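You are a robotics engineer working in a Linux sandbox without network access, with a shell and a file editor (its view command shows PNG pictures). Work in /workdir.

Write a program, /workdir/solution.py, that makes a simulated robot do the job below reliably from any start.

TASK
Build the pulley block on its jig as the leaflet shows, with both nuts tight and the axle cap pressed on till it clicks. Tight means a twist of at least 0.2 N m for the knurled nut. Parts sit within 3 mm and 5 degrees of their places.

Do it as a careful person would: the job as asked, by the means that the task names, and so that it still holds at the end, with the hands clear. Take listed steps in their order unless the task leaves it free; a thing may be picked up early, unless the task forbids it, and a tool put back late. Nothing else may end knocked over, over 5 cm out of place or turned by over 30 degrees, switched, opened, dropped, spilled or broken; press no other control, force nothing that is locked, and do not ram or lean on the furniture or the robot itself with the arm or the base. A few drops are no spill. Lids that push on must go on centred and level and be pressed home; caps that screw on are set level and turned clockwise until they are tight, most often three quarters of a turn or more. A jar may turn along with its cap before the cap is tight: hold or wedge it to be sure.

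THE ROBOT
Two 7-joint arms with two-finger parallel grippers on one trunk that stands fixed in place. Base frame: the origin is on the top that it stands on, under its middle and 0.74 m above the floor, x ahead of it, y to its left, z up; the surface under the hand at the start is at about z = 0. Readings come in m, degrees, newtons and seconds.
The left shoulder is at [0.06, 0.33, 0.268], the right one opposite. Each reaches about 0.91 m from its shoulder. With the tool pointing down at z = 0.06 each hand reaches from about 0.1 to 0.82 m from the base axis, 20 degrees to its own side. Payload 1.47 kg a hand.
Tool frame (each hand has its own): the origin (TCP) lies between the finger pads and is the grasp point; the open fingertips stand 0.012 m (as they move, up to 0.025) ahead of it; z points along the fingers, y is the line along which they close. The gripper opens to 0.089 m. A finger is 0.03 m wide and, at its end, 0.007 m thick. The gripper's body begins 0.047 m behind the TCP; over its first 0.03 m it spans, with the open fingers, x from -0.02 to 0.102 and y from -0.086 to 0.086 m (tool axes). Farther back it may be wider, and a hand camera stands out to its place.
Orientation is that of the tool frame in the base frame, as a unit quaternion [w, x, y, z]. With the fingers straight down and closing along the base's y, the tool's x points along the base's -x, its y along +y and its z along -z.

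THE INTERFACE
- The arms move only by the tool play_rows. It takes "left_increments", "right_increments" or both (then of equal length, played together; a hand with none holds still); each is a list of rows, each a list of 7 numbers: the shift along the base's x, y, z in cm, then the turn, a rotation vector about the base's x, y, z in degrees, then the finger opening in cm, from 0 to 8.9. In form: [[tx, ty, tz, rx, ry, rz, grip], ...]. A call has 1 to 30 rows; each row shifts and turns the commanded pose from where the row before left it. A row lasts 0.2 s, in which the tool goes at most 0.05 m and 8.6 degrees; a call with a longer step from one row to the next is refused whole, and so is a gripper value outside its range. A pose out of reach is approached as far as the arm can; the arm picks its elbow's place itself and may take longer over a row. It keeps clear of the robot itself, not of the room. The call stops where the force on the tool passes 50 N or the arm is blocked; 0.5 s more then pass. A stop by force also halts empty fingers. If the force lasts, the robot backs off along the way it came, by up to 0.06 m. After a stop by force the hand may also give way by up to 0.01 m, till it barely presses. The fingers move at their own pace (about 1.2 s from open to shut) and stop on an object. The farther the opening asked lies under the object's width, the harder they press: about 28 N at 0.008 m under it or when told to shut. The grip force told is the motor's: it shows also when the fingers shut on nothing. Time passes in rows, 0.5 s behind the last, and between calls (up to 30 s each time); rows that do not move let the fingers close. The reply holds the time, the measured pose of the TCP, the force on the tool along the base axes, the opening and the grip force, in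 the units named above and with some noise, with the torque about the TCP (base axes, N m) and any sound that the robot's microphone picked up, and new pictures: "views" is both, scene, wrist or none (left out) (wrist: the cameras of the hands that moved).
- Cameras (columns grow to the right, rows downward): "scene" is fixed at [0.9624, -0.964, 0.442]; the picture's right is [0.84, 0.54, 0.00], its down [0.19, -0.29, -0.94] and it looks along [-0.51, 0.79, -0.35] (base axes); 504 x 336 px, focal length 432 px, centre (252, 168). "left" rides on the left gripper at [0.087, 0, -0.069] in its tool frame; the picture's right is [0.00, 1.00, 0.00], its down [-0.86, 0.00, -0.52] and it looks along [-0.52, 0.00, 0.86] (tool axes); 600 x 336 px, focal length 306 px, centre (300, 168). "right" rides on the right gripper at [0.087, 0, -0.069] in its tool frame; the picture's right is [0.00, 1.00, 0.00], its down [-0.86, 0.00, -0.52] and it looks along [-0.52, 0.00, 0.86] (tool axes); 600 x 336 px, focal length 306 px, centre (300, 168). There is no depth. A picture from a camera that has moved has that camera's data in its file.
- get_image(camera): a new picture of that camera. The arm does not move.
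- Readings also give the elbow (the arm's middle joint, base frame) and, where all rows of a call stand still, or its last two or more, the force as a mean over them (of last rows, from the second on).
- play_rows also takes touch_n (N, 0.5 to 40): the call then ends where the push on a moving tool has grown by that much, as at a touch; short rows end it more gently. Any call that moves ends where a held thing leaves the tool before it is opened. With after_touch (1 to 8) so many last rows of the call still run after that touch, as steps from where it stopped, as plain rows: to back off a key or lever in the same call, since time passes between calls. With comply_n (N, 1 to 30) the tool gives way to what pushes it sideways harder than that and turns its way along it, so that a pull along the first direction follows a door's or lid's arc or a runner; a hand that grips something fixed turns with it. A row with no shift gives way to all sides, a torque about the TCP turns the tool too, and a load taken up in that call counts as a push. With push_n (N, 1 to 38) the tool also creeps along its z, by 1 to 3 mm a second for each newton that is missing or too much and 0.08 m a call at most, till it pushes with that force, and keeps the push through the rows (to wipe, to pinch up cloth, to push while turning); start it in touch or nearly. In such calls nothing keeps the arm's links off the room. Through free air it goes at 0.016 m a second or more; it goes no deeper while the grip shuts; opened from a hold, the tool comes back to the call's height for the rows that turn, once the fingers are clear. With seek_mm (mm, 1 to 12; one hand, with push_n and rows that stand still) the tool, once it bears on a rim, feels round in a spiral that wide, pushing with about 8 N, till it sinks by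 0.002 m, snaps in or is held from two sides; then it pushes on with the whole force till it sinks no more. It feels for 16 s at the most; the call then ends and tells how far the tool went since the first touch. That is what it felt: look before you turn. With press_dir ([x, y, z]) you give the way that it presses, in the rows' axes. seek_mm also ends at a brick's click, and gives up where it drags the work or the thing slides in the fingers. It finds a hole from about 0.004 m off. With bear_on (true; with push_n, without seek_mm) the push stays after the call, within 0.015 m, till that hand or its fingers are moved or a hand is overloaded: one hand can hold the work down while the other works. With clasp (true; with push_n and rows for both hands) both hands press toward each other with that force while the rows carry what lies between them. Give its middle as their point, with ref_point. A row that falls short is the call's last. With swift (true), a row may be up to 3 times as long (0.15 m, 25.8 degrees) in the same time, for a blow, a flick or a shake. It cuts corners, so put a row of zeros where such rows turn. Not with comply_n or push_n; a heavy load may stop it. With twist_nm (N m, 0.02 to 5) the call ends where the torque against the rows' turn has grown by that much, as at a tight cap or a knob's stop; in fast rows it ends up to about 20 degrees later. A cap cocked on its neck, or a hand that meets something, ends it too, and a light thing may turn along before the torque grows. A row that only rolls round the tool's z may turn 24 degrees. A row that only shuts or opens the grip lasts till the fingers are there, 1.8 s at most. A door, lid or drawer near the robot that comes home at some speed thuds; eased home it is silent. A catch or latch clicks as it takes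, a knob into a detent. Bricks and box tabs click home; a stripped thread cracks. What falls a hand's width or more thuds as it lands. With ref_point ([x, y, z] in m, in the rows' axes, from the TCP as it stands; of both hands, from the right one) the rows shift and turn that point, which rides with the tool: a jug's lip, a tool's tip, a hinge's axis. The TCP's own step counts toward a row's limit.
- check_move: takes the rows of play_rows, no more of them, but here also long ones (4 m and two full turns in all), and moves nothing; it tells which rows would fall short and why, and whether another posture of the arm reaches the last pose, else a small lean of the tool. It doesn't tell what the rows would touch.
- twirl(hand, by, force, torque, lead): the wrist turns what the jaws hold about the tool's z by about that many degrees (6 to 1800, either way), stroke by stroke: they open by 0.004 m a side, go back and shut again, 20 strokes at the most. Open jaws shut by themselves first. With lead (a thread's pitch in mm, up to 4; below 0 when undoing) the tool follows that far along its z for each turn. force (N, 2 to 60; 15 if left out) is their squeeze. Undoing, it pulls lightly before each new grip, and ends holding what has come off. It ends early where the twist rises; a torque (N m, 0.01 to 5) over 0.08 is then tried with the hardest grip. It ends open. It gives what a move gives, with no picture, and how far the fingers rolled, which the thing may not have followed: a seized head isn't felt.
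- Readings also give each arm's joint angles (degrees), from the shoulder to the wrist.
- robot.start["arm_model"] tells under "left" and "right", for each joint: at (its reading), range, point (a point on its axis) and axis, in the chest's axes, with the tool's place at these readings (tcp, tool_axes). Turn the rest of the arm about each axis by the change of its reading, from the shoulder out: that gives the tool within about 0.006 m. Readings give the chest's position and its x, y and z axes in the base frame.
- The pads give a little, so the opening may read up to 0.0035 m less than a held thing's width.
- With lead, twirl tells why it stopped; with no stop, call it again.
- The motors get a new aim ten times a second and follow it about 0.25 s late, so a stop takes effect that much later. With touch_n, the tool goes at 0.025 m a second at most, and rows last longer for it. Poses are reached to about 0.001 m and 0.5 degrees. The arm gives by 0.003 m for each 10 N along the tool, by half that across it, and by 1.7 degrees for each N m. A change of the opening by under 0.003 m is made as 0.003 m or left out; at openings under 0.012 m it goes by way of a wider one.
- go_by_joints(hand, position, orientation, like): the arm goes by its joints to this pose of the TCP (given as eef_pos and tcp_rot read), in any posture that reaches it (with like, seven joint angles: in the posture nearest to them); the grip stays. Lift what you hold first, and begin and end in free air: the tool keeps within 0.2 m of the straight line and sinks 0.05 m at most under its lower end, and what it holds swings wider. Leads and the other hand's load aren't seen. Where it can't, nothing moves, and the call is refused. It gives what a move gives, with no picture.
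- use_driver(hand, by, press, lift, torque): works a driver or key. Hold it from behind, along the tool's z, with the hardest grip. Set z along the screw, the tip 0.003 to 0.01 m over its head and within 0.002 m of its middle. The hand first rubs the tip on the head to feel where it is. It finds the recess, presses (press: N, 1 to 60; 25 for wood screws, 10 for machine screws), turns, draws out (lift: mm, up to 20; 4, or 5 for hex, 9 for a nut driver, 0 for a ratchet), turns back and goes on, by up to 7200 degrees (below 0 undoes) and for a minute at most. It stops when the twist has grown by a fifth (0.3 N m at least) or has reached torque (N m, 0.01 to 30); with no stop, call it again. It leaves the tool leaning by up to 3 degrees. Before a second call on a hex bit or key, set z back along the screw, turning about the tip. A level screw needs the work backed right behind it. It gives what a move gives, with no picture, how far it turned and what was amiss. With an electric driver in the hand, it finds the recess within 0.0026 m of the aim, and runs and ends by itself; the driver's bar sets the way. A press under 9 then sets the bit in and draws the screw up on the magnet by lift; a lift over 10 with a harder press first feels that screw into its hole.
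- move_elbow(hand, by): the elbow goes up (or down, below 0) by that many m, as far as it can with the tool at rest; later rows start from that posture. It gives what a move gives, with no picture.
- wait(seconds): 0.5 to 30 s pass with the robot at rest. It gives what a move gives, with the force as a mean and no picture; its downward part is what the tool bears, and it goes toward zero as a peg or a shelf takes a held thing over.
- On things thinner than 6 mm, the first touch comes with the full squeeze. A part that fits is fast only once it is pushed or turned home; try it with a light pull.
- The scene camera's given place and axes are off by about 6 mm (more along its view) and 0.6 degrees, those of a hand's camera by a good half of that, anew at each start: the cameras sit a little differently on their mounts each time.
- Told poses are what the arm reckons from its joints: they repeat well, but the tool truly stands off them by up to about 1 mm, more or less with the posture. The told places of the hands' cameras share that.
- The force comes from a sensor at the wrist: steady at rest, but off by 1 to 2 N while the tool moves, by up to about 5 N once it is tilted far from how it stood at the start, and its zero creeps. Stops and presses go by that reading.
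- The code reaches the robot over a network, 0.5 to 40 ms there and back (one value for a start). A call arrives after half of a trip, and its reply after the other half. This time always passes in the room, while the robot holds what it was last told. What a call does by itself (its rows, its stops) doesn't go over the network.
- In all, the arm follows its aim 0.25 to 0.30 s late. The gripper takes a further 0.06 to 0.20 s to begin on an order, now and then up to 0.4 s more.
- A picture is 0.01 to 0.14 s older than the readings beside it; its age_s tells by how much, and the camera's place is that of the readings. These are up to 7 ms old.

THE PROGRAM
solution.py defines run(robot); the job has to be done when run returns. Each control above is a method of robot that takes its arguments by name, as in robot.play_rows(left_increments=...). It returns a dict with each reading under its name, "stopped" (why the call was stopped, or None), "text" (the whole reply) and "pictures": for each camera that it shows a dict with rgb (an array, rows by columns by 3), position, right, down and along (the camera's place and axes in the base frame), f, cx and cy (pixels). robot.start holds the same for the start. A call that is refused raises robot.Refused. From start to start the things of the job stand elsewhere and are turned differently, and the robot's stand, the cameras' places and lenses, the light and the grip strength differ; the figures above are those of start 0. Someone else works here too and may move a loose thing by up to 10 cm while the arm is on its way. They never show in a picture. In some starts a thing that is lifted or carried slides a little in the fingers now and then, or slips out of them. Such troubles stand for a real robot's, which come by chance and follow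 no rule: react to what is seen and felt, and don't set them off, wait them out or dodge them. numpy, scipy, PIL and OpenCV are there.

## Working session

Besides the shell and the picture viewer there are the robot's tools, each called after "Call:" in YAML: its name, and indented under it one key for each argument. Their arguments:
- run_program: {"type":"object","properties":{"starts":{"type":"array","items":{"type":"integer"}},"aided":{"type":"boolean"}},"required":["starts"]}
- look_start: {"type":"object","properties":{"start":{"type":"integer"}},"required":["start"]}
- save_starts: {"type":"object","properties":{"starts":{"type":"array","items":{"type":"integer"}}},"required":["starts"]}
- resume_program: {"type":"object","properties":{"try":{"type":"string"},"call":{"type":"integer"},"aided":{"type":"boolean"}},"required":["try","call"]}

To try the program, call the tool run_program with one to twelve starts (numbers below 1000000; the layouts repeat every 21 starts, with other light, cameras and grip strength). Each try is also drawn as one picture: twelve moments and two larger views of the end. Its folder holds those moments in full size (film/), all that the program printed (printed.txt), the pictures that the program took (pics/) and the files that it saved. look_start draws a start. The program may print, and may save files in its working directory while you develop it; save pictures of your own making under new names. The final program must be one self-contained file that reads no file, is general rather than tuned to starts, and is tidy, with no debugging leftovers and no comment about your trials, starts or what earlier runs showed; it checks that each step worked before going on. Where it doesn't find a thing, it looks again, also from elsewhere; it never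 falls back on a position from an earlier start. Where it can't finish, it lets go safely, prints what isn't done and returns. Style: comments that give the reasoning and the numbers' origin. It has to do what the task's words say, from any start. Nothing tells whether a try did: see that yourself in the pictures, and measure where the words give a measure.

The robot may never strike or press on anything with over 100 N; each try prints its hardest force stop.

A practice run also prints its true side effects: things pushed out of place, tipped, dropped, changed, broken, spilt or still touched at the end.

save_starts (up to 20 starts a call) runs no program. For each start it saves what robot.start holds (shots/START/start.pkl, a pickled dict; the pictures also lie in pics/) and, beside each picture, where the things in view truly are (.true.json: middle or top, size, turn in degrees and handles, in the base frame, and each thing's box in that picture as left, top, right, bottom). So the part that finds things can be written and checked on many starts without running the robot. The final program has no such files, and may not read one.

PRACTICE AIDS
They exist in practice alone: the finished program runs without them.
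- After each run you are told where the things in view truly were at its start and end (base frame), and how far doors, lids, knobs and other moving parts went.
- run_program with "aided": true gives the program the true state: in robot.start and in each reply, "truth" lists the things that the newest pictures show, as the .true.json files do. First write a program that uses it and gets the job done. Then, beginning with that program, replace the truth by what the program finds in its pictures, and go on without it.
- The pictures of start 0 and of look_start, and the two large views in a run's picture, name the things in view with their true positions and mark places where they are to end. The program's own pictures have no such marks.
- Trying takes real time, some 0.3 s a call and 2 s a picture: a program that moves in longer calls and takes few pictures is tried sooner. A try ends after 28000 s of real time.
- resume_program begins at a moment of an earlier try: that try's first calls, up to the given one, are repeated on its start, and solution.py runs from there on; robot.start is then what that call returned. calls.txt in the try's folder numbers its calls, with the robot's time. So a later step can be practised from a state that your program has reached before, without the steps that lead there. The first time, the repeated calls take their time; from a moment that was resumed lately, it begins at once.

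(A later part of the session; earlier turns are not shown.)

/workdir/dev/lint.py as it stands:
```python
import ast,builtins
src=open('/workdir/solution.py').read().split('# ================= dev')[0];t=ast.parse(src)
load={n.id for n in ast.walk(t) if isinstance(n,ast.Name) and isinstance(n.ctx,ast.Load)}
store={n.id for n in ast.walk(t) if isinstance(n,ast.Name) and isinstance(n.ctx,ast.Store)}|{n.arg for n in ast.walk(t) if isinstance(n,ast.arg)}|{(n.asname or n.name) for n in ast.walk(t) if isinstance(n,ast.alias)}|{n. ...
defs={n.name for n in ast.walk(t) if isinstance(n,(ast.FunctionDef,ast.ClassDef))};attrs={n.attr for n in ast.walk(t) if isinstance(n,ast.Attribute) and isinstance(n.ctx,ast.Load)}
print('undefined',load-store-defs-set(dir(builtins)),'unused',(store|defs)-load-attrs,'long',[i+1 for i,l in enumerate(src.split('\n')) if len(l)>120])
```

View /workdir/runs/025_start220/film.png

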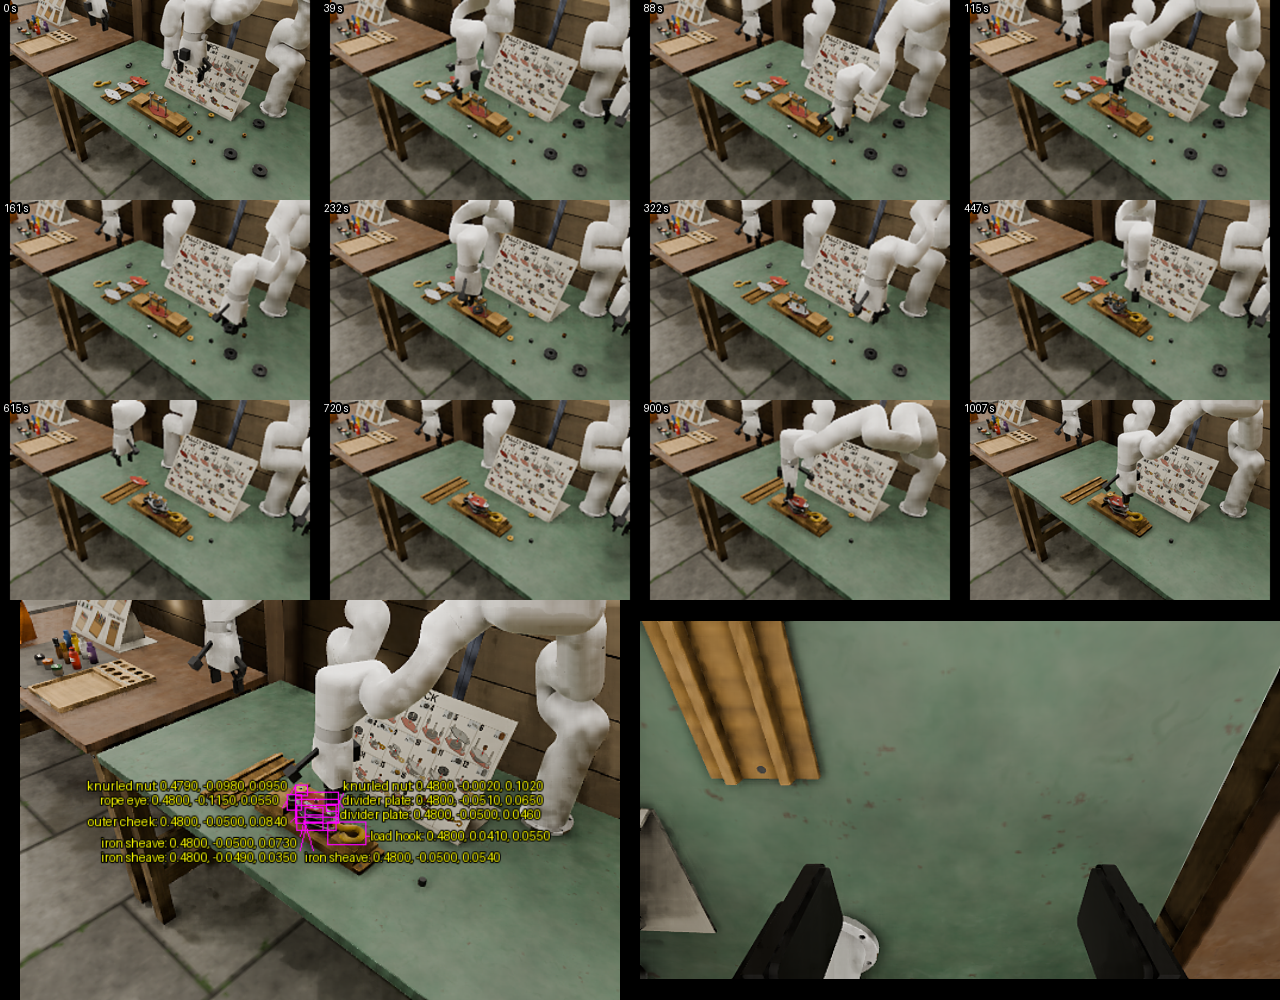

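Call:
run_program:
  starts: [231,232,238,242,243,245,248,249,251,1307,4522,77019]

```text
start 231: the program ran to its end; ended at 1202 s after 554 calls; force stops 0; side effects: none; picture: runs/026_start231/film.png
truly, at the start (base frame, m): bronze bush middle [0.501, 0.453, 0.008], turned 101.0 degrees; iron sheave middle [0.603, 0.053, 0.007], turned -113.0 degrees; steel spacer middle [0.354, 0.012, 0.008], turned -101.0 degrees; steel spacer middle [0.578, 0.339, 0.008], turned -153.0 degrees; divider plate middle [0.526, -0.336, 0.02], turned 85.0 degrees; bronze bush middle [0.308, 0.271, 0.008], turned 117.0 degrees; iron sheave middle [0.615, 0.245, 0.007], turned 108.0 degrees; load hook middle [0.553, -0.521, 0.008], turned -58.0 degrees; rope eye middle [0.357, -0.572, 0.008], turned 78.0 degrees; divider plate middle [0.445, -0.305, 0.02], turned 88.0 degrees; bronze bush middle [0.252, 0.363, 0.008], turned 159.0 degrees; iron sheave middle [0.354, 0.186, 0.007], turned -162.0 degrees; steel spacer middle [0.387, 0.399, 0.008], turned -156.0 degrees; steel spacer middle [0.434, 0.166, 0.008], turned -85.0 degrees; outer cheek middle [0.366, -0.336, 0.02], turned 88.0 degrees; flat washer middle [0.383, -0.185, 0.016], turned 90.0 degrees
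truly, at the end (base frame, m): iron sheave middle [0.48, -0.05, 0.054], turned -172.0 degrees; divider plate middle [0.48, -0.05, 0.046], turned 90.0 degrees; iron sheave middle [0.481, -0.051, 0.073], turned 33.0 degrees; load hook middle [0.481, 0.041, 0.055], turned 90.0 degrees; rope eye middle [0.48, -0.115, 0.055], turned 90.0 degrees; divider plate middle [0.48, -0.051, 0.064], turned 90.0 degrees; iron sheave middle [0.48, -0.05, 0.035], turned 138.0 degrees; outer cheek middle [0.481, -0.051, 0.084], turned 90.0 degrees; knurled nut middle [0.48, -0.098, 0.095], turned -13.0 degrees; knurled nut middle [0.481, -0.002, 0.095], turned 107.0 degrees; axle cap middle [0.48, -0.05, 0.094], turned -117.0 degrees
The pulley block is built.

start 232: the program ran to its end; ended at 1203 s after 553 calls; force stops 0; side effects: none; picture: runs/026_start232/film.png
truly, at the start (base frame, m): iron sheave middle [0.489, 0.29, 0.007], turned 96.0 degrees; steel spacer middle [0.6, 0.407, 0.008], turned -81.0 degrees; divider plate middle [0.545, -0.207, 0.02], turned 86.0 degrees; bronze bush middle [0.361, 0.103, 0.008], turned -42.0 degrees; iron sheave middle [0.378, 0.193, 0.007], turned -106.0 degrees; load hook middle [0.499, -0.382, 0.008], turned 67.0 degrees; rope eye middle [0.592, -0.123, 0.008], turned 71.0 degrees; divider plate middle [0.445, -0.22, 0.02], turned 91.0 degrees; bronze bush middle [0.379, 0.431, 0.008], turned 23.0 degrees; iron sheave middle [0.461, 0.423, 0.007], turned -44.0 degrees; steel spacer middle [0.636, 0.365, 0.008], turned -162.0 degrees; steel spacer middle [0.526, 0.392, 0.008], turned -102.0 degrees; outer cheek middle [0.356, -0.22, 0.02], turned 90.0 degrees; flat washer middle [0.393, -0.068, 0.006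], turned 90.0 degrees; flat washer middle [0.383, -0.025, 0.016], turned 90.0 degrees; knurled nut middle [0.612, 0.141, 0.007], turned -56.0 degrees
truly, at the end (base frame, m): divider plate middle [0.481, 0.05, 0.064], turned 90.0 degrees; load hook middle [0.481, 0.141, 0.055], turned 90.0 degrees; rope eye middle [0.48, -0.015, 0.055], turned 90.0 degrees; divider plate middle [0.48, 0.05, 0.046], turned 90.0 degrees; outer cheek middle [0.481, 0.05, 0.084], turned 90.0 degrees; knurled nut middle [0.48, 0.002, 0.095], turned -158.0 degrees; knurled nut middle [0.481, 0.098, 0.095], turned 148.0 degrees; axle cap middle [0.48, 0.05, 0.094], turned 27.0 degrees
The pulley block is built.

start 238: the program ran to its end; ended at 1396 s after 657 calls; force stops 0; side effects: none; picture: runs/026_start238/film.png
truly, at the start (base frame, m): bronze bush middle [0.59, 0.063, 0.008], turned -54.0 degrees; iron sheave middle [0.332, 0.271, 0.007], turned -29.0 degrees; steel spacer middle [0.442, 0.148, 0.008], turned 134.0 degrees; steel spacer middle [0.408, 0.119, 0.008], turned 125.0 degrees; divider plate middle [0.534, -0.32, 0.02], turned 88.0 degrees; bronze bush middle [0.351, 0.444, 0.008], turned 97.0 degrees; iron sheave middle [0.369, 0.049, 0.007], turned 0.0 degrees; load hook middle [0.392, -0.453, 0.008], turned 25.0 degrees; rope eye middle [0.227, -0.353, 0.008], turned -142.0 degrees; divider plate middle [0.445, -0.32, 0.02], turned 91.0 degrees; bronze bush middle [0.611, 0.324, 0.008], turned -110.0 degrees; iron sheave middle [0.44, 0.266, 0.007], turned -179.0 degrees; steel spacer middle [0.479, 0.18, 0.008], turned -137.0 degrees; steel spacer middle [0.2, 0.247, 0.008], turned 140.0 degrees; outer cheek middle [0.356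, -0.32, 0.02], turned 90.0 degrees; flat washer middle [0.378, -0.171, 0.011], turned 88.0 degrees
truly, at the end (base frame, m): iron sheave middle [0.48, -0.049, 0.054], turned -107.0 degrees; divider plate middle [0.48, -0.05, 0.064], turned 90.0 degrees; bronze bush middle [0.48, -0.05, 0.074], turned -35.0 degrees; iron sheave middle [0.48, -0.05, 0.035], turned -45.0 degrees; load hook middle [0.481, 0.041, 0.055], turned 89.0 degrees; rope eye middle [0.48, -0.115, 0.055], turned 89.0 degrees; divider plate middle [0.479, -0.05, 0.046], turned 90.0 degrees; iron sheave middle [0.48, -0.051, 0.073], turned 105.0 degrees; steel spacer middle [0.48, -0.002, 0.074], turned 81.0 degrees; outer cheek middle [0.48, -0.05, 0.084], turned 89.0 degrees; knurled nut middle [0.48, -0.002, 0.095], turned -28.0 degrees; knurled nut middle [0.48, -0.098, 0.095], turned 164.0 degrees; axle cap middle [0.48, -0.05, 0.094], turned 28.0 degrees
divider on the axle at 44 mm: stopped in row 3 (right hand): the held thing left the tool; the commanded pose is now the measured one
sheave on the axle at 47 mm: stopped in row 4 (left hand): the held thing left the tool; the commanded pose is now the measured one
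rope eye on the right stud at 47 mm: stopped (right hand): the held thing left the tool; the commanded pose is now the measured one
divider on the axle at 63 mm: stopped in row 1 (right hand): the held thing left the tool; the commanded pose is now the measured one
The pulley block is built.

start 242: the program ran to its end; ended at 1308 s after 601 calls; force stops 0; side effects: none; picture: runs/026_start242/film.png
truly, at the start (base frame, m): bronze bush middle [0.262, 0.405, 0.008], turned -91.0 degrees; iron sheave middle [0.592, 0.238, 0.007], turned -152.0 degrees; steel spacer middle [0.381, 0.378, 0.008], turned -82.0 degrees; steel spacer middle [0.364, 0.104, 0.008], turned -125.0 degrees; divider plate middle [0.532, -0.252, 0.02], turned 88.0 degrees; bronze bush middle [0.322, 0.239, 0.008], turned 12.0 degrees; iron sheave middle [0.4, 0.194, 0.007], turned 20.0 degrees; load hook middle [0.53, -0.453, 0.008], turned -86.0 degrees; rope eye middle [0.447, -0.356, 0.008], turned 2.0 degrees; divider plate middle [0.454, -0.288, 0.02], turned 90.0 degrees; bronze bush middle [0.566, 0.024, 0.008], turned -107.0 degrees; iron sheave middle [0.508, 0.329, 0.007], turned 67.0 degrees; steel spacer middle [0.245, 0.253, 0.008], turned -107.0 degrees; steel spacer middle [0.636, 0.431, 0.008], turned 10.0 degrees; outer cheek middle [0.356, -0.27, 0.02], turned 90.0 degrees; flat washer middle [0.383, -0.135, 0.016], turned 90.0 degrees
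truly, at the end (base frame, m): divider plate middle [0.48, -0.001, 0.064], turned 90.0 degrees; load hook middle [0.48, 0.091, 0.055], turned 90.0 degrees; rope eye middle [0.48, -0.065, 0.055], turned 91.0 degrees; divider plate middle [0.48, 0.0, 0.046], turned 90.0 degrees; outer cheek middle [0.48, 0.0, 0.084], turned 90.0 degrees; knurled nut middle [0.48, 0.048, 0.095], turned 5.0 degrees; knurled nut middle [0.48, -0.048, 0.095], turned -126.0 degrees; axle cap middle [0.48, 0.0, 0.094], turned 77.0 degrees
The pulley block is built.

start 243: the program ran to its end; ended at 1227 s after 566 calls; force stops 0; side effects: none; picture: runs/026_start243/film.png
truly, at the start (base frame, m): bronze bush middle [0.572, -0.013, 0.008], turned -132.0 degrees; iron sheave middle [0.385, 0.251, 0.007], turned 72.0 degrees; steel spacer middle [0.627, 0.011, 0.008], turned -6.0 degrees; steel spacer middle [0.483, 0.386, 0.008], turned 73.0 degrees; divider plate middle [0.547, -0.283, 0.02], turned 90.0 degrees; bronze bush middle [0.331, -0.046, 0.008], turned -20.0 degrees; iron sheave middle [0.618, 0.396, 0.007], turned 123.0 degrees; load hook middle [0.584, -0.487, 0.008], turned -95.0 degrees; rope eye middle [0.386, -0.413, 0.008], turned 173.0 degrees; divider plate middle [0.435, -0.286, 0.02], turned 93.0 degrees; bronze bush middle [0.454, 0.27, 0.008], turned -24.0 degrees; iron sheave middle [0.409, 0.401, 0.007], turned -76.0 degrees; steel spacer middle [0.55, 0.264, 0.008], turned -175.0 degrees; steel spacer middle [0.567, 0.039, 0.008], turned 48.0 degrees; outer cheek middle [0.356, -0.27, 0.02], turned 90.0 degrees; flat washer middle [0.382, -0.134, 0.016], turned 90.0 degrees
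truly, at the end (base frame, m): iron sheave middle [0.48, 0.0, 0.035], turned -3.0 degrees; divider plate middle [0.48, -0.001, 0.046], turned 90.0 degrees; iron sheave middle [0.48, 0.0, 0.073], turned 33.0 degrees; load hook middle [0.48, 0.091, 0.055], turned 90.0 degrees; rope eye middle [0.48, -0.065, 0.055], turned 90.0 degrees; divider plate middle [0.481, 0.0, 0.064], turned 90.0 degrees; iron sheave middle [0.48, 0.0, 0.054], turned 174.0 degrees; outer cheek middle [0.48, 0.0, 0.084], turned 90.0 degrees; knurled nut middle [0.48, -0.048, 0.095], turned 154.0 degrees; knurled nut middle [0.48, 0.048, 0.095], turned -41.0 degrees; axle cap middle [0.48, 0.0, 0.094], turned 177.0 degrees
sheave on the axle at 28 mm: the jaws have not closed on the sheave
The pulley block is built.

start 245: the program ran to its end; ended at 1338 s after 615 calls; force stops 0; side effects: none; picture: runs/026_start245/film.png
truly, at the start (base frame, m): bronze bush middle [0.533, 0.415, 0.008], turned -126.0 degrees; iron sheave middle [0.357, 0.226, 0.007], turned 42.0 degrees; steel spacer middle [0.379, 0.135, 0.008], turned 165.0 degrees; steel spacer middle [0.394, 0.483, 0.008], turned 110.0 degrees; divider plate middle [0.534, -0.12, 0.02], turned 88.0 degrees; bronze bush middle [0.432, 0.561, 0.008], turned 61.0 degrees; iron sheave middle [0.383, 0.365, 0.007], turned -89.0 degrees; load hook middle [0.606, 0.045, 0.008], turned 0.0 degrees; rope eye middle [0.477, -0.229, 0.008], turned -29.0 degrees; divider plate middle [0.457, -0.105, 0.02], turned 89.0 degrees; bronze bush middle [0.358, 0.468, 0.008], turned -97.0 degrees; iron sheave middle [0.367, 0.583, 0.007], turned 26.0 degrees; steel spacer middle [0.261, 0.4, 0.008], turned 66.0 degrees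; steel spacer middle [0.554, 0.352, 0.008], turned -38.0 degrees; outer cheek middle [0.356, -0.12, 0.02], turned 90.0 degrees; flat washer middle [0.383, 0.015, 0.016], turned 90.0 degrees
truly, at the end (base frame, m): iron sheave middle [0.479, 0.149, 0.054], turned -18.0 degrees; divider plate middle [0.48, 0.15, 0.046], turned 90.0 degrees; iron sheave middle [0.48, 0.149, 0.035], turned -179.0 degrees; load hook middle [0.48, 0.241, 0.055], turned 90.0 degrees; rope eye middle [0.48, 0.085, 0.055], turned 92.0 degrees; divider plate middle [0.48, 0.149, 0.064], turned 90.0 degrees; iron sheave middle [0.48, 0.149, 0.073], turned -109.0 degrees; outer cheek middle [0.48, 0.15, 0.084], turned 90.0 degrees; knurled nut middle [0.48, 0.198, 0.095], turned -176.0 degrees; knurled nut middle [0.48, 0.102, 0.095], turned 94.0 degrees; axle cap middle [0.48, 0.15, 0.094], turned 132.0 degrees; studded block cheek middle [0.48, 0.15, 0.061], turned 90.0 degrees
bush on the axle at 28 mm: stopped in row 4 (left hand): the held thing left the tool; the commanded pose is now the measured one
spacer on the left stud at 66 mm: stopped (left hand): the held thing left the tool; the commanded pose is now the measured one
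The pulley block is built.

start 248: the program ran to its end; ended at 1217 s after 539 calls; force stops 0; side effects: none; picture: runs/026_start248/film.png
truly, at the start (base frame, m): bronze bush middle [0.417, 0.037, 0.008], turned 69.0 degrees; iron sheave middle [0.352, 0.089, 0.007], turned -156.0 degrees; steel spacer middle [0.508, 0.496, 0.008], turned 159.0 degrees; steel spacer middle [0.574, 0.193, 0.008], turned -85.0 degrees; divider plate middle [0.53, -0.235, 0.02], turned 84.0 degrees; bronze bush middle [0.635, 0.189, 0.008], turned -50.0 degrees; iron sheave middle [0.337, 0.394, 0.007], turned 176.0 degrees; load hook middle [0.482, -0.383, 0.008], turned 102.0 degrees; rope eye middle [0.231, -0.257, 0.008], turned -140.0 degrees; divider plate middle [0.445, -0.22, 0.02], turned 91.0 degrees; bronze bush middle [0.558, 0.485, 0.008], turned 169.0 degrees; iron sheave middle [0.36, 0.498, 0.007], turned -16.0 degrees; steel spacer middle [0.39, 0.209, 0.008], turned 107.0 degrees; steel spacer middle [0.477, 0.381, 0.008], turned -79.0 degrees; outer cheek middle [0.368, -0.205, 0.02], turned 92.0 degrees; flat washer middle [0.384, -0.081, 0.016], turned 89.0 degrees
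truly, at the end (base frame, m): divider plate middle [0.48, 0.05, 0.046], turned 90.0 degrees; load hook middle [0.481, 0.141, 0.055], turned 89.0 degrees; rope eye middle [0.48, -0.015, 0.055], turned 90.0 degrees; divider plate middle [0.48, 0.05, 0.064], turned 90.0 degrees; outer cheek middle [0.481, 0.05, 0.084], turned 90.0 degrees; knurled nut middle [0.48, 0.098, 0.095], turned 90.0 degrees; knurled nut middle [0.48, 0.002, 0.095], turned 141.0 degrees; axle cap middle [0.48, 0.05, 0.094], turned 80.0 degrees
The pulley block is built.

start 249: the program ran to its end; ended at 1238 s after 570 calls; force stops 0; side effects: none; picture: runs/026_start249/film.png
truly, at the start (base frame, m): bronze bush middle [0.3, 0.283, 0.008], turned 46.0 degrees; iron sheave middle [0.402, 0.412, 0.007], turned 20.0 degrees; steel spacer middle [0.385, 0.147, 0.008], turned 147.0 degrees; steel spacer middle [0.394, 0.063, 0.008], turned 154.0 degrees; divider plate middle [0.534, -0.22, 0.02], turned 88.0 degrees; bronze bush middle [0.607, 0.287, 0.008], turned -117.0 degrees; iron sheave middle [0.48, 0.299, 0.007], turned 95.0 degrees; load hook middle [0.56, -0.37, 0.008], turned -160.0 degrees; rope eye middle [0.406, -0.35, 0.008], turned 69.0 degrees; divider plate middle [0.445, -0.22, 0.02], turned 91.0 degrees; bronze bush middle [0.618, 0.374, 0.008], turned -78.0 degrees; iron sheave middle [0.614, 0.218, 0.007], turned -19.0 degrees; steel spacer middle [0.603, 0.136, 0.008], turned 81.0 degrees; steel spacer middle [0.578, 0.336, 0.008], turned 64.0 degrees; outer cheek middle [0.368, -0.208, 0.02], turned 90.0 degrees; flat washer middle [0.383, -0.085, 0.016], turned 90.0 degrees
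truly, at the end (base frame, m): divider plate middle [0.48, 0.05, 0.046], turned 90.0 degrees; load hook middle [0.481, 0.141, 0.055], turned 90.0 degrees; rope eye middle [0.48, -0.016, 0.055], turned 89.0 degrees; divider plate middle [0.48, 0.049, 0.064], turned 90.0 degrees; outer cheek middle [0.481, 0.05, 0.084], turned 90.0 degrees; knurled nut middle [0.481, 0.097, 0.095], turned 30.0 degrees; knurled nut middle [0.48, 0.001, 0.095], turned -10.0 degrees; axle cap middle [0.48, 0.049, 0.094], turned -151.0 degrees
sheave on the axle at 47 mm: the jaws have not closed on the sheave
The pulley block is built.

start 251: the program ran to its end; ended at 1512 s after 642 calls; force stops 0; side effects: none; picture: runs/026_start251/film.png
truly, at the start (base frame, m): bronze bush middle [0.583, -0.035, 0.008], turned 46.0 degrees; iron sheave middle [0.59, 0.204, 0.007], turned 139.0 degrees; steel spacer middle [0.497, 0.395, 0.008], turned -44.0 degrees; steel spacer middle [0.643, 0.074, 0.008], turned -180.0 degrees; divider plate middle [0.529, -0.205, 0.02], turned 90.0 degrees; bronze bush middle [0.394, 0.234, 0.008], turned 145.0 degrees; iron sheave middle [0.299, 0.402, 0.007], turned 98.0 degrees; load hook middle [0.432, -0.382, 0.008], turned 146.0 degrees; rope eye middle [0.221, -0.262, 0.008], turned -111.0 degrees; divider plate middle [0.445, -0.22, 0.02], turned 91.0 degrees; bronze bush middle [0.376, 0.437, 0.008], turned 81.0 degrees; iron sheave middle [0.582, 0.469, 0.007], turned 44.0 degrees; steel spacer middle [0.641, 0.347, 0.008], turned 87.0 degrees; steel spacer middle [0.51, 0.248, 0.008], turned 115.0 degrees; outer cheek middle [0.356, -0.22, 0.02], turned 90.0 degrees; flat washer middle [0.376, -0.068, 0.006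], turned 85.0 degrees
truly, at the end (base frame, m): iron sheave middle [0.481, 0.05, 0.035], turned 64.0 degrees; divider plate middle [0.48, 0.05, 0.046], turned 90.0 degrees; iron sheave middle [0.48, 0.05, 0.054], turned -8.0 degrees; load hook middle [0.48, 0.14, 0.055], turned 90.0 degrees; rope eye middle [0.48, -0.016, 0.055], turned 90.0 degrees; divider plate middle [0.48, 0.05, 0.064], turned 90.0 degrees; iron sheave middle [0.48, 0.05, 0.073], turned -62.0 degrees; outer cheek middle [0.48, 0.05, 0.084], turned 89.0 degrees; knurled nut middle [0.48, 0.002, 0.095], turned 19.0 degrees; knurled nut middle [0.481, 0.098, 0.095], turned 158.0 degrees; axle cap middle [0.48, 0.05, 0.094], turned 23.0 degrees
spacer on the left stud at 66 mm: the spacer is not where it was seen
The pulley block is built.

start 1307: the program ran to its end; ended at 1290 s after 607 calls; force stops 0; side effects: none; picture: runs/026_start1307/film.png
truly, at the start (base frame, m): bronze bush middle [0.486, 0.457, 0.008], turned 0.0 degrees; iron sheave middle [0.603, 0.131, 0.007], turned -100.0 degrees; steel spacer middle [0.407, 0.163, 0.008], turned -27.0 degrees; steel spacer middle [0.547, 0.457, 0.008], turned 27.0 degrees; divider plate middle [0.534, -0.22, 0.02], turned 88.0 degrees; iron sheave middle [0.358, 0.366, 0.007], turned -9.0 degrees; load hook middle [0.598, -0.039, 0.008], turned 121.0 degrees; rope eye middle [0.268, -0.343, 0.008], turned -119.0 degrees; divider plate middle [0.454, -0.234, 0.02], turned 94.0 degrees; bronze bush middle [0.355, 0.296, 0.008], turned 126.0 degrees; iron sheave middle [0.225, 0.318, 0.007], turned -41.0 degrees; steel spacer middle [0.326, 0.12, 0.008], turned -9.0 degrees; steel spacer middle [0.365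, 0.435, 0.008], turned 74.0 degrees; outer cheek middle [0.356, -0.22, 0.02], turned 90.0 degrees; flat washer middle [0.382, -0.068, 0.006], turned 92.0 degrees; flat washer middle [0.391, -0.024, 0.016], turned 89.0 degrees
truly, at the end (base frame, m): iron sheave middle [0.48, 0.05, 0.035], turned -175.0 degrees; divider plate middle [0.481, 0.05, 0.046], turned 89.0 degrees; iron sheave middle [0.481, 0.05, 0.054], turned -99.0 degrees; load hook middle [0.481, 0.14, 0.055], turned 90.0 degrees; rope eye middle [0.48, -0.016, 0.055], turned 91.0 degrees; divider plate middle [0.48, 0.05, 0.064], turned 90.0 degrees; iron sheave middle [0.481, 0.049, 0.073], turned -148.0 degrees; outer cheek middle [0.48, 0.049, 0.084], turned 89.0 degrees; knurled nut middle [0.481, 0.097, 0.095], turned 47.0 degrees; knurled nut middle [0.48, 0.001, 0.095], turned 152.0 degrees; axle cap middle [0.48, 0.049, 0.094], turned -127.0 degrees
sheave on the axle at 66 mm: the jaws have not closed on the sheave
The pulley block is built.

start 4522: the program ran to its end; ended at 1258 s after 588 calls; force stops 0; side effects: none; picture: runs/026_start4522/film.png
truly, at the start (base frame, m): bronze bush middle [0.59, 0.063, 0.008], turned -54.0 degrees; iron sheave middle [0.332, 0.271, 0.007], turned -29.0 degrees; steel spacer middle [0.442, 0.148, 0.008], turned 134.0 degrees; steel spacer middle [0.408, 0.119, 0.008], turned 125.0 degrees; divider plate middle [0.534, -0.32, 0.02], turned 88.0 degrees; bronze bush middle [0.351, 0.444, 0.008], turned 97.0 degrees; iron sheave middle [0.369, 0.049, 0.007], turned 0.0 degrees; load hook middle [0.392, -0.453, 0.008], turned 25.0 degrees; rope eye middle [0.227, -0.353, 0.008], turned -142.0 degrees; divider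 plate middle [0.445, -0.32, 0.02], turned 91.0 degrees; bronze bush middle [0.611, 0.324, 0.008], turned -110.0 degrees; iron sheave middle [0.44, 0.266, 0.007], turned -179.0 degrees; steel spacer middle [0.479, 0.18, 0.008], turned -137.0 degrees; outer cheek middle [0.356, -0.32, 0.02], turned 90.0 degrees; flat washer middle [0.378, -0.171, 0.011], turned 88.0 degrees; flat washer middle [0.383, -0.125, 0.016], turned 90.0 degrees
truly, at the end (base frame, m): iron sheave middle [0.48, -0.051, 0.054], turned -104.0 degrees; divider plate middle [0.48, -0.051, 0.046], turned 90.0 degrees; bronze bush middle [0.48, -0.051, 0.074], turned -9.0 degrees; iron sheave middle [0.481, -0.051, 0.035], turned -46.0 degrees; load hook middle [0.481, 0.04, 0.055], turned 90.0 degrees; rope eye middle [0.48, -0.116, 0.055], turned 89.0 degrees; divider plate middle [0.48, -0.051, 0.064], turned 89.0 degrees; iron sheave middle [0.48, -0.051, 0.073], turned 105.0 degrees; steel spacer middle [0.481, -0.003, 0.074], turned 80.0 degrees; outer cheek middle [0.48, -0.05, 0.084], turned 90.0 degrees; knurled nut middle [0.481, -0.003, 0.095], turned -32.0 degrees; knurled nut middle [0.48, -0.099, 0.095], turned -72.0 degrees; axle cap middle [0.48, -0.051, 0.094], turned 29.0 degrees
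spacer on the left stud at 28 mm: the jaws have not closed on the spacer
The pulley block is built.

start 77019: the program ran to its end; ended at 1198 s after 558 calls; force stops 0; side effects: none; picture: runs/026_start77019/film.png
truly, at the start (base frame, m): bronze bush middle [0.572, -0.013, 0.008], turned -132.0 degrees; iron sheave middle [0.385, 0.251, 0.007], turned 72.0 degrees; steel spacer middle [0.627, 0.011, 0.008], turned -6.0 degrees; steel spacer middle [0.483, 0.386, 0.008], turned 73.0 degrees; divider plate middle [0.547, -0.283, 0.02], turned 90.0 degrees; bronze bush middle [0.331, -0.046, 0.008], turned -20.0 degrees; iron sheave middle [0.618, 0.396, 0.007], turned 123.0 degrees; load hook middle [0.584, -0.487, 0.008], turned -95.0 degrees; rope eye middle [0.386, -0.413, 0.008], turned 173.0 degrees; divider plate middle [0.435, -0.286, 0.02], turned 93.0 degrees; bronze bush middle [0.454, 0.27, 0.008], turned -24.0 degrees; iron sheave middle [0.409, 0.401, 0.007], turned -76.0 degrees; steel spacer middle [0.55, 0.264, 0.008], turned -175.0 degrees; steel spacer middle [0.567, 0.039, 0.008], turned 48.0 degrees; outer cheek middle [0.356, -0.27, 0.02], turned 90.0 degrees; flat washer middle [0.382, -0.134, 0.016], turned 90.0 degrees
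truly, at the end (base frame, m): divider plate middle [0.481, -0.001, 0.046], turned 90.0 degrees; iron sheave middle [0.48, -0.001, 0.073], turned 34.0 degrees; load hook middle [0.481, 0.09, 0.055], turned 89.0 degrees; rope eye middle [0.481, -0.066, 0.055], turned 91.0 degrees; divider plate middle [0.481, -0.001, 0.064], turned 90.0 degrees; outer cheek middle [0.48, 0.0, 0.084], turned 90.0 degrees; knurled nut middle [0.481, -0.049, 0.095], turned 148.0 degrees; knurled nut middle [0.481, 0.047, 0.095], turned -39.0 degrees; axle cap middle [0.481, -0.001, 0.094], turned 177.0 degrees
bush on the axle at 47 mm: the jaws have not closed on the bush
The pulley block is built.
```

```bash
cd /workdir; md5sum solution.py dev/final_024.py; for d in runs/026_start*; do cmp solution.py $d/solution.py; echo "== $d: $(awk '{ if ($4=="twirl") printf "%.0f ", $2-p; p=$2 }' $d/calls.txt)"; done
echo; for p in "left the tool" "have not closed" "not where it was seen" "not come tight" "found no way" "is built" "Stopped:"; do echo "$p: $(cat runs/024_*/printed.txt runs/026_*/printed.txt | grep -c "$p") lines in $(grep -l "$p" runs/024_*/printed.txt runs/026_*/printed.txt | wc -l) tries"; done
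echo; grep -n "open(\|truth\|pickle\|imwrite\|\.save(" solution.py; grep -n "^import\|^from" solution.py; python3 dev/lint.py 2>&1 | tail -5
```

```text
1caaddf9cc4bc089cb407a67900ec698  solution.py
1caaddf9cc4bc089cb407a67900ec698  dev/final_024.py
== runs/026_start1307: 63 61 35 63 61 35 
== runs/026_start231: 63 61 36 62 61 34 
== runs/026_start232: 63 61 35 63 62 36 
== runs/026_start238: 65 62 36 66 62 34 
== runs/026_start242: 64 61 35 63 62 47 
== runs/026_start243: 64 62 36 63 62 36 
== runs/026_start245: 63 62 37 64 61 34 
== runs/026_start248: 63 62 55 63 62 47 
== runs/026_start249: 64 62 35 65 63 26 
== runs/026_start251: 66 62 35 64 63 62 22 
== runs/026_start4522: 66 63 25 65 62 34 
== runs/026_start77019: 64 62 35 62 62 36 

left the tool: 15 lines in 6 tries
have not closed: 9 lines in 9 tries
not where it was seen: 1 lines in 1 tries
not come tight: 1 lines in 1 tries
found no way: 2 lines in 1 tries
is built: 24 lines in 24 tries
Stopped:: 0 lines in 0 tries

10:from contextlib import contextmanager
11:from dataclasses import dataclass, field, replace
12:from itertools import product
13:from operator import itemgetter
15:import cv2
16:import numpy as np
17:from scipy.spatial import cKDTree
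18:from scipy.spatial.transform import Rotation
undefined set() unused {'__call__', 'run', '__matmul__', '_', '__str__'} long []
```

View /workdir/runs/026_start238/film.png

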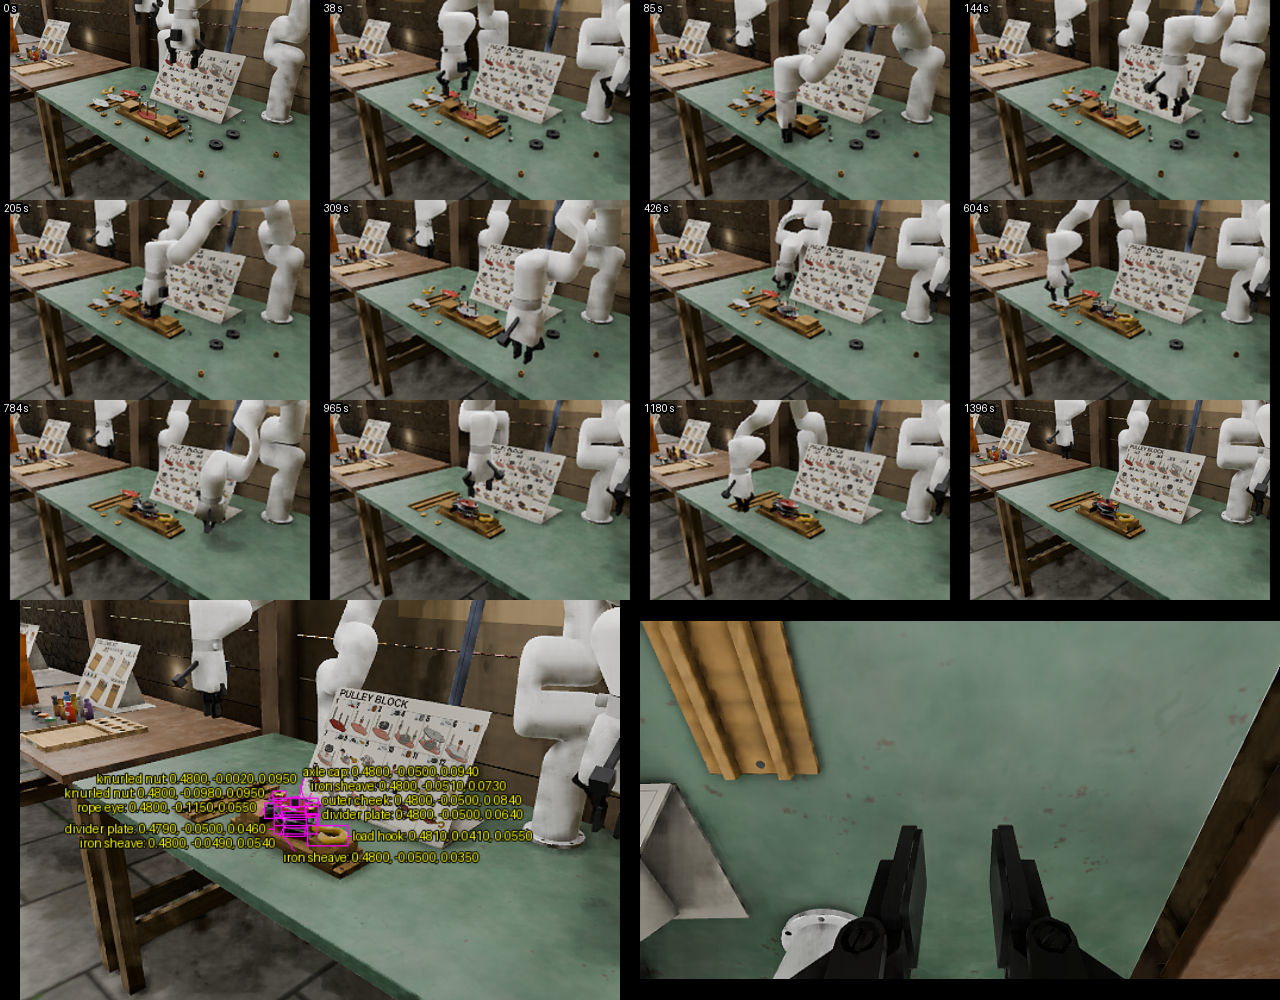

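View /workdir/runs/026_start251/film.png

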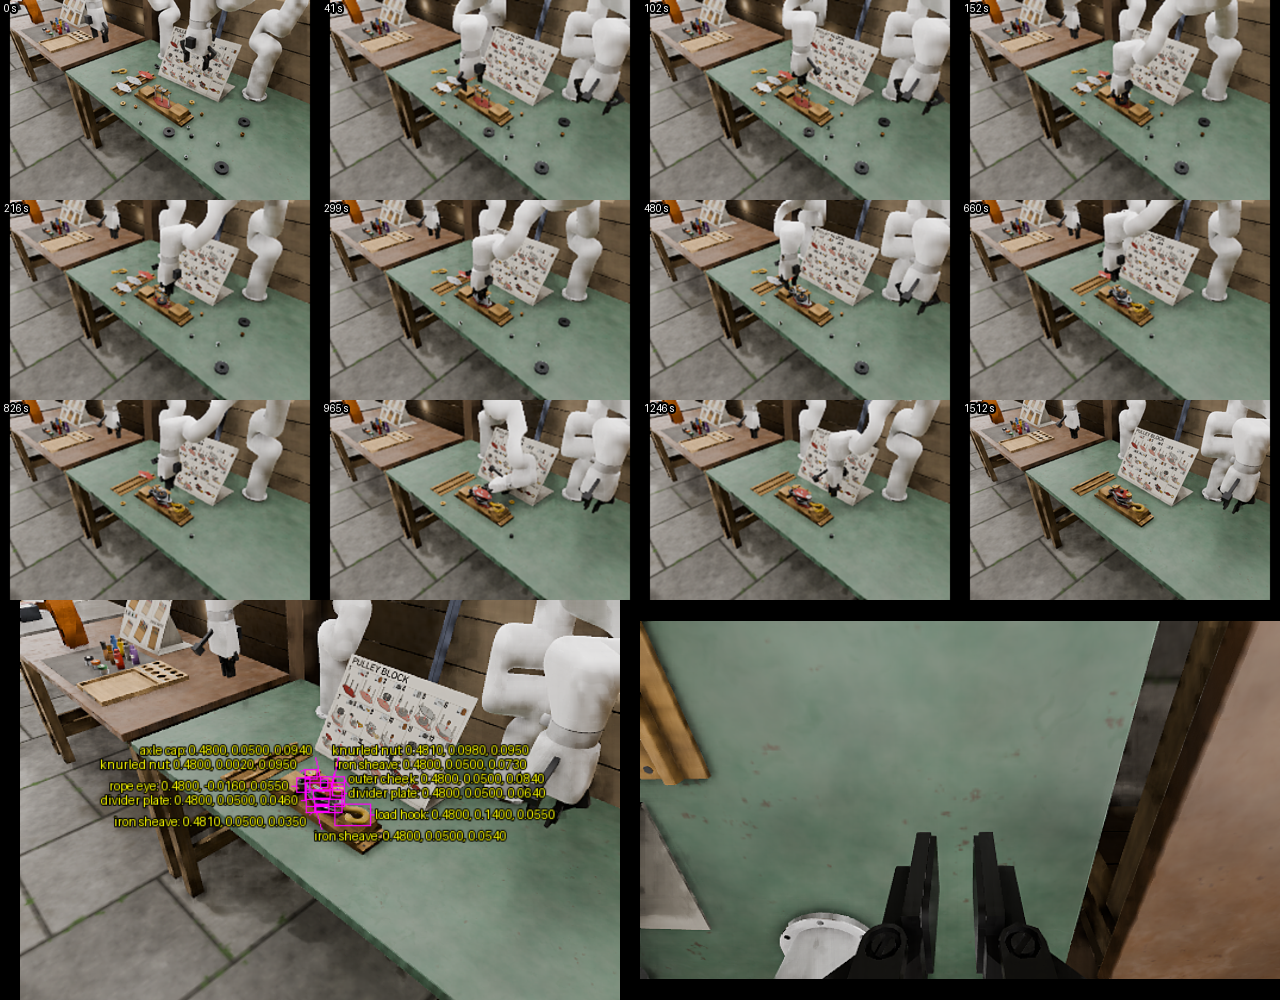

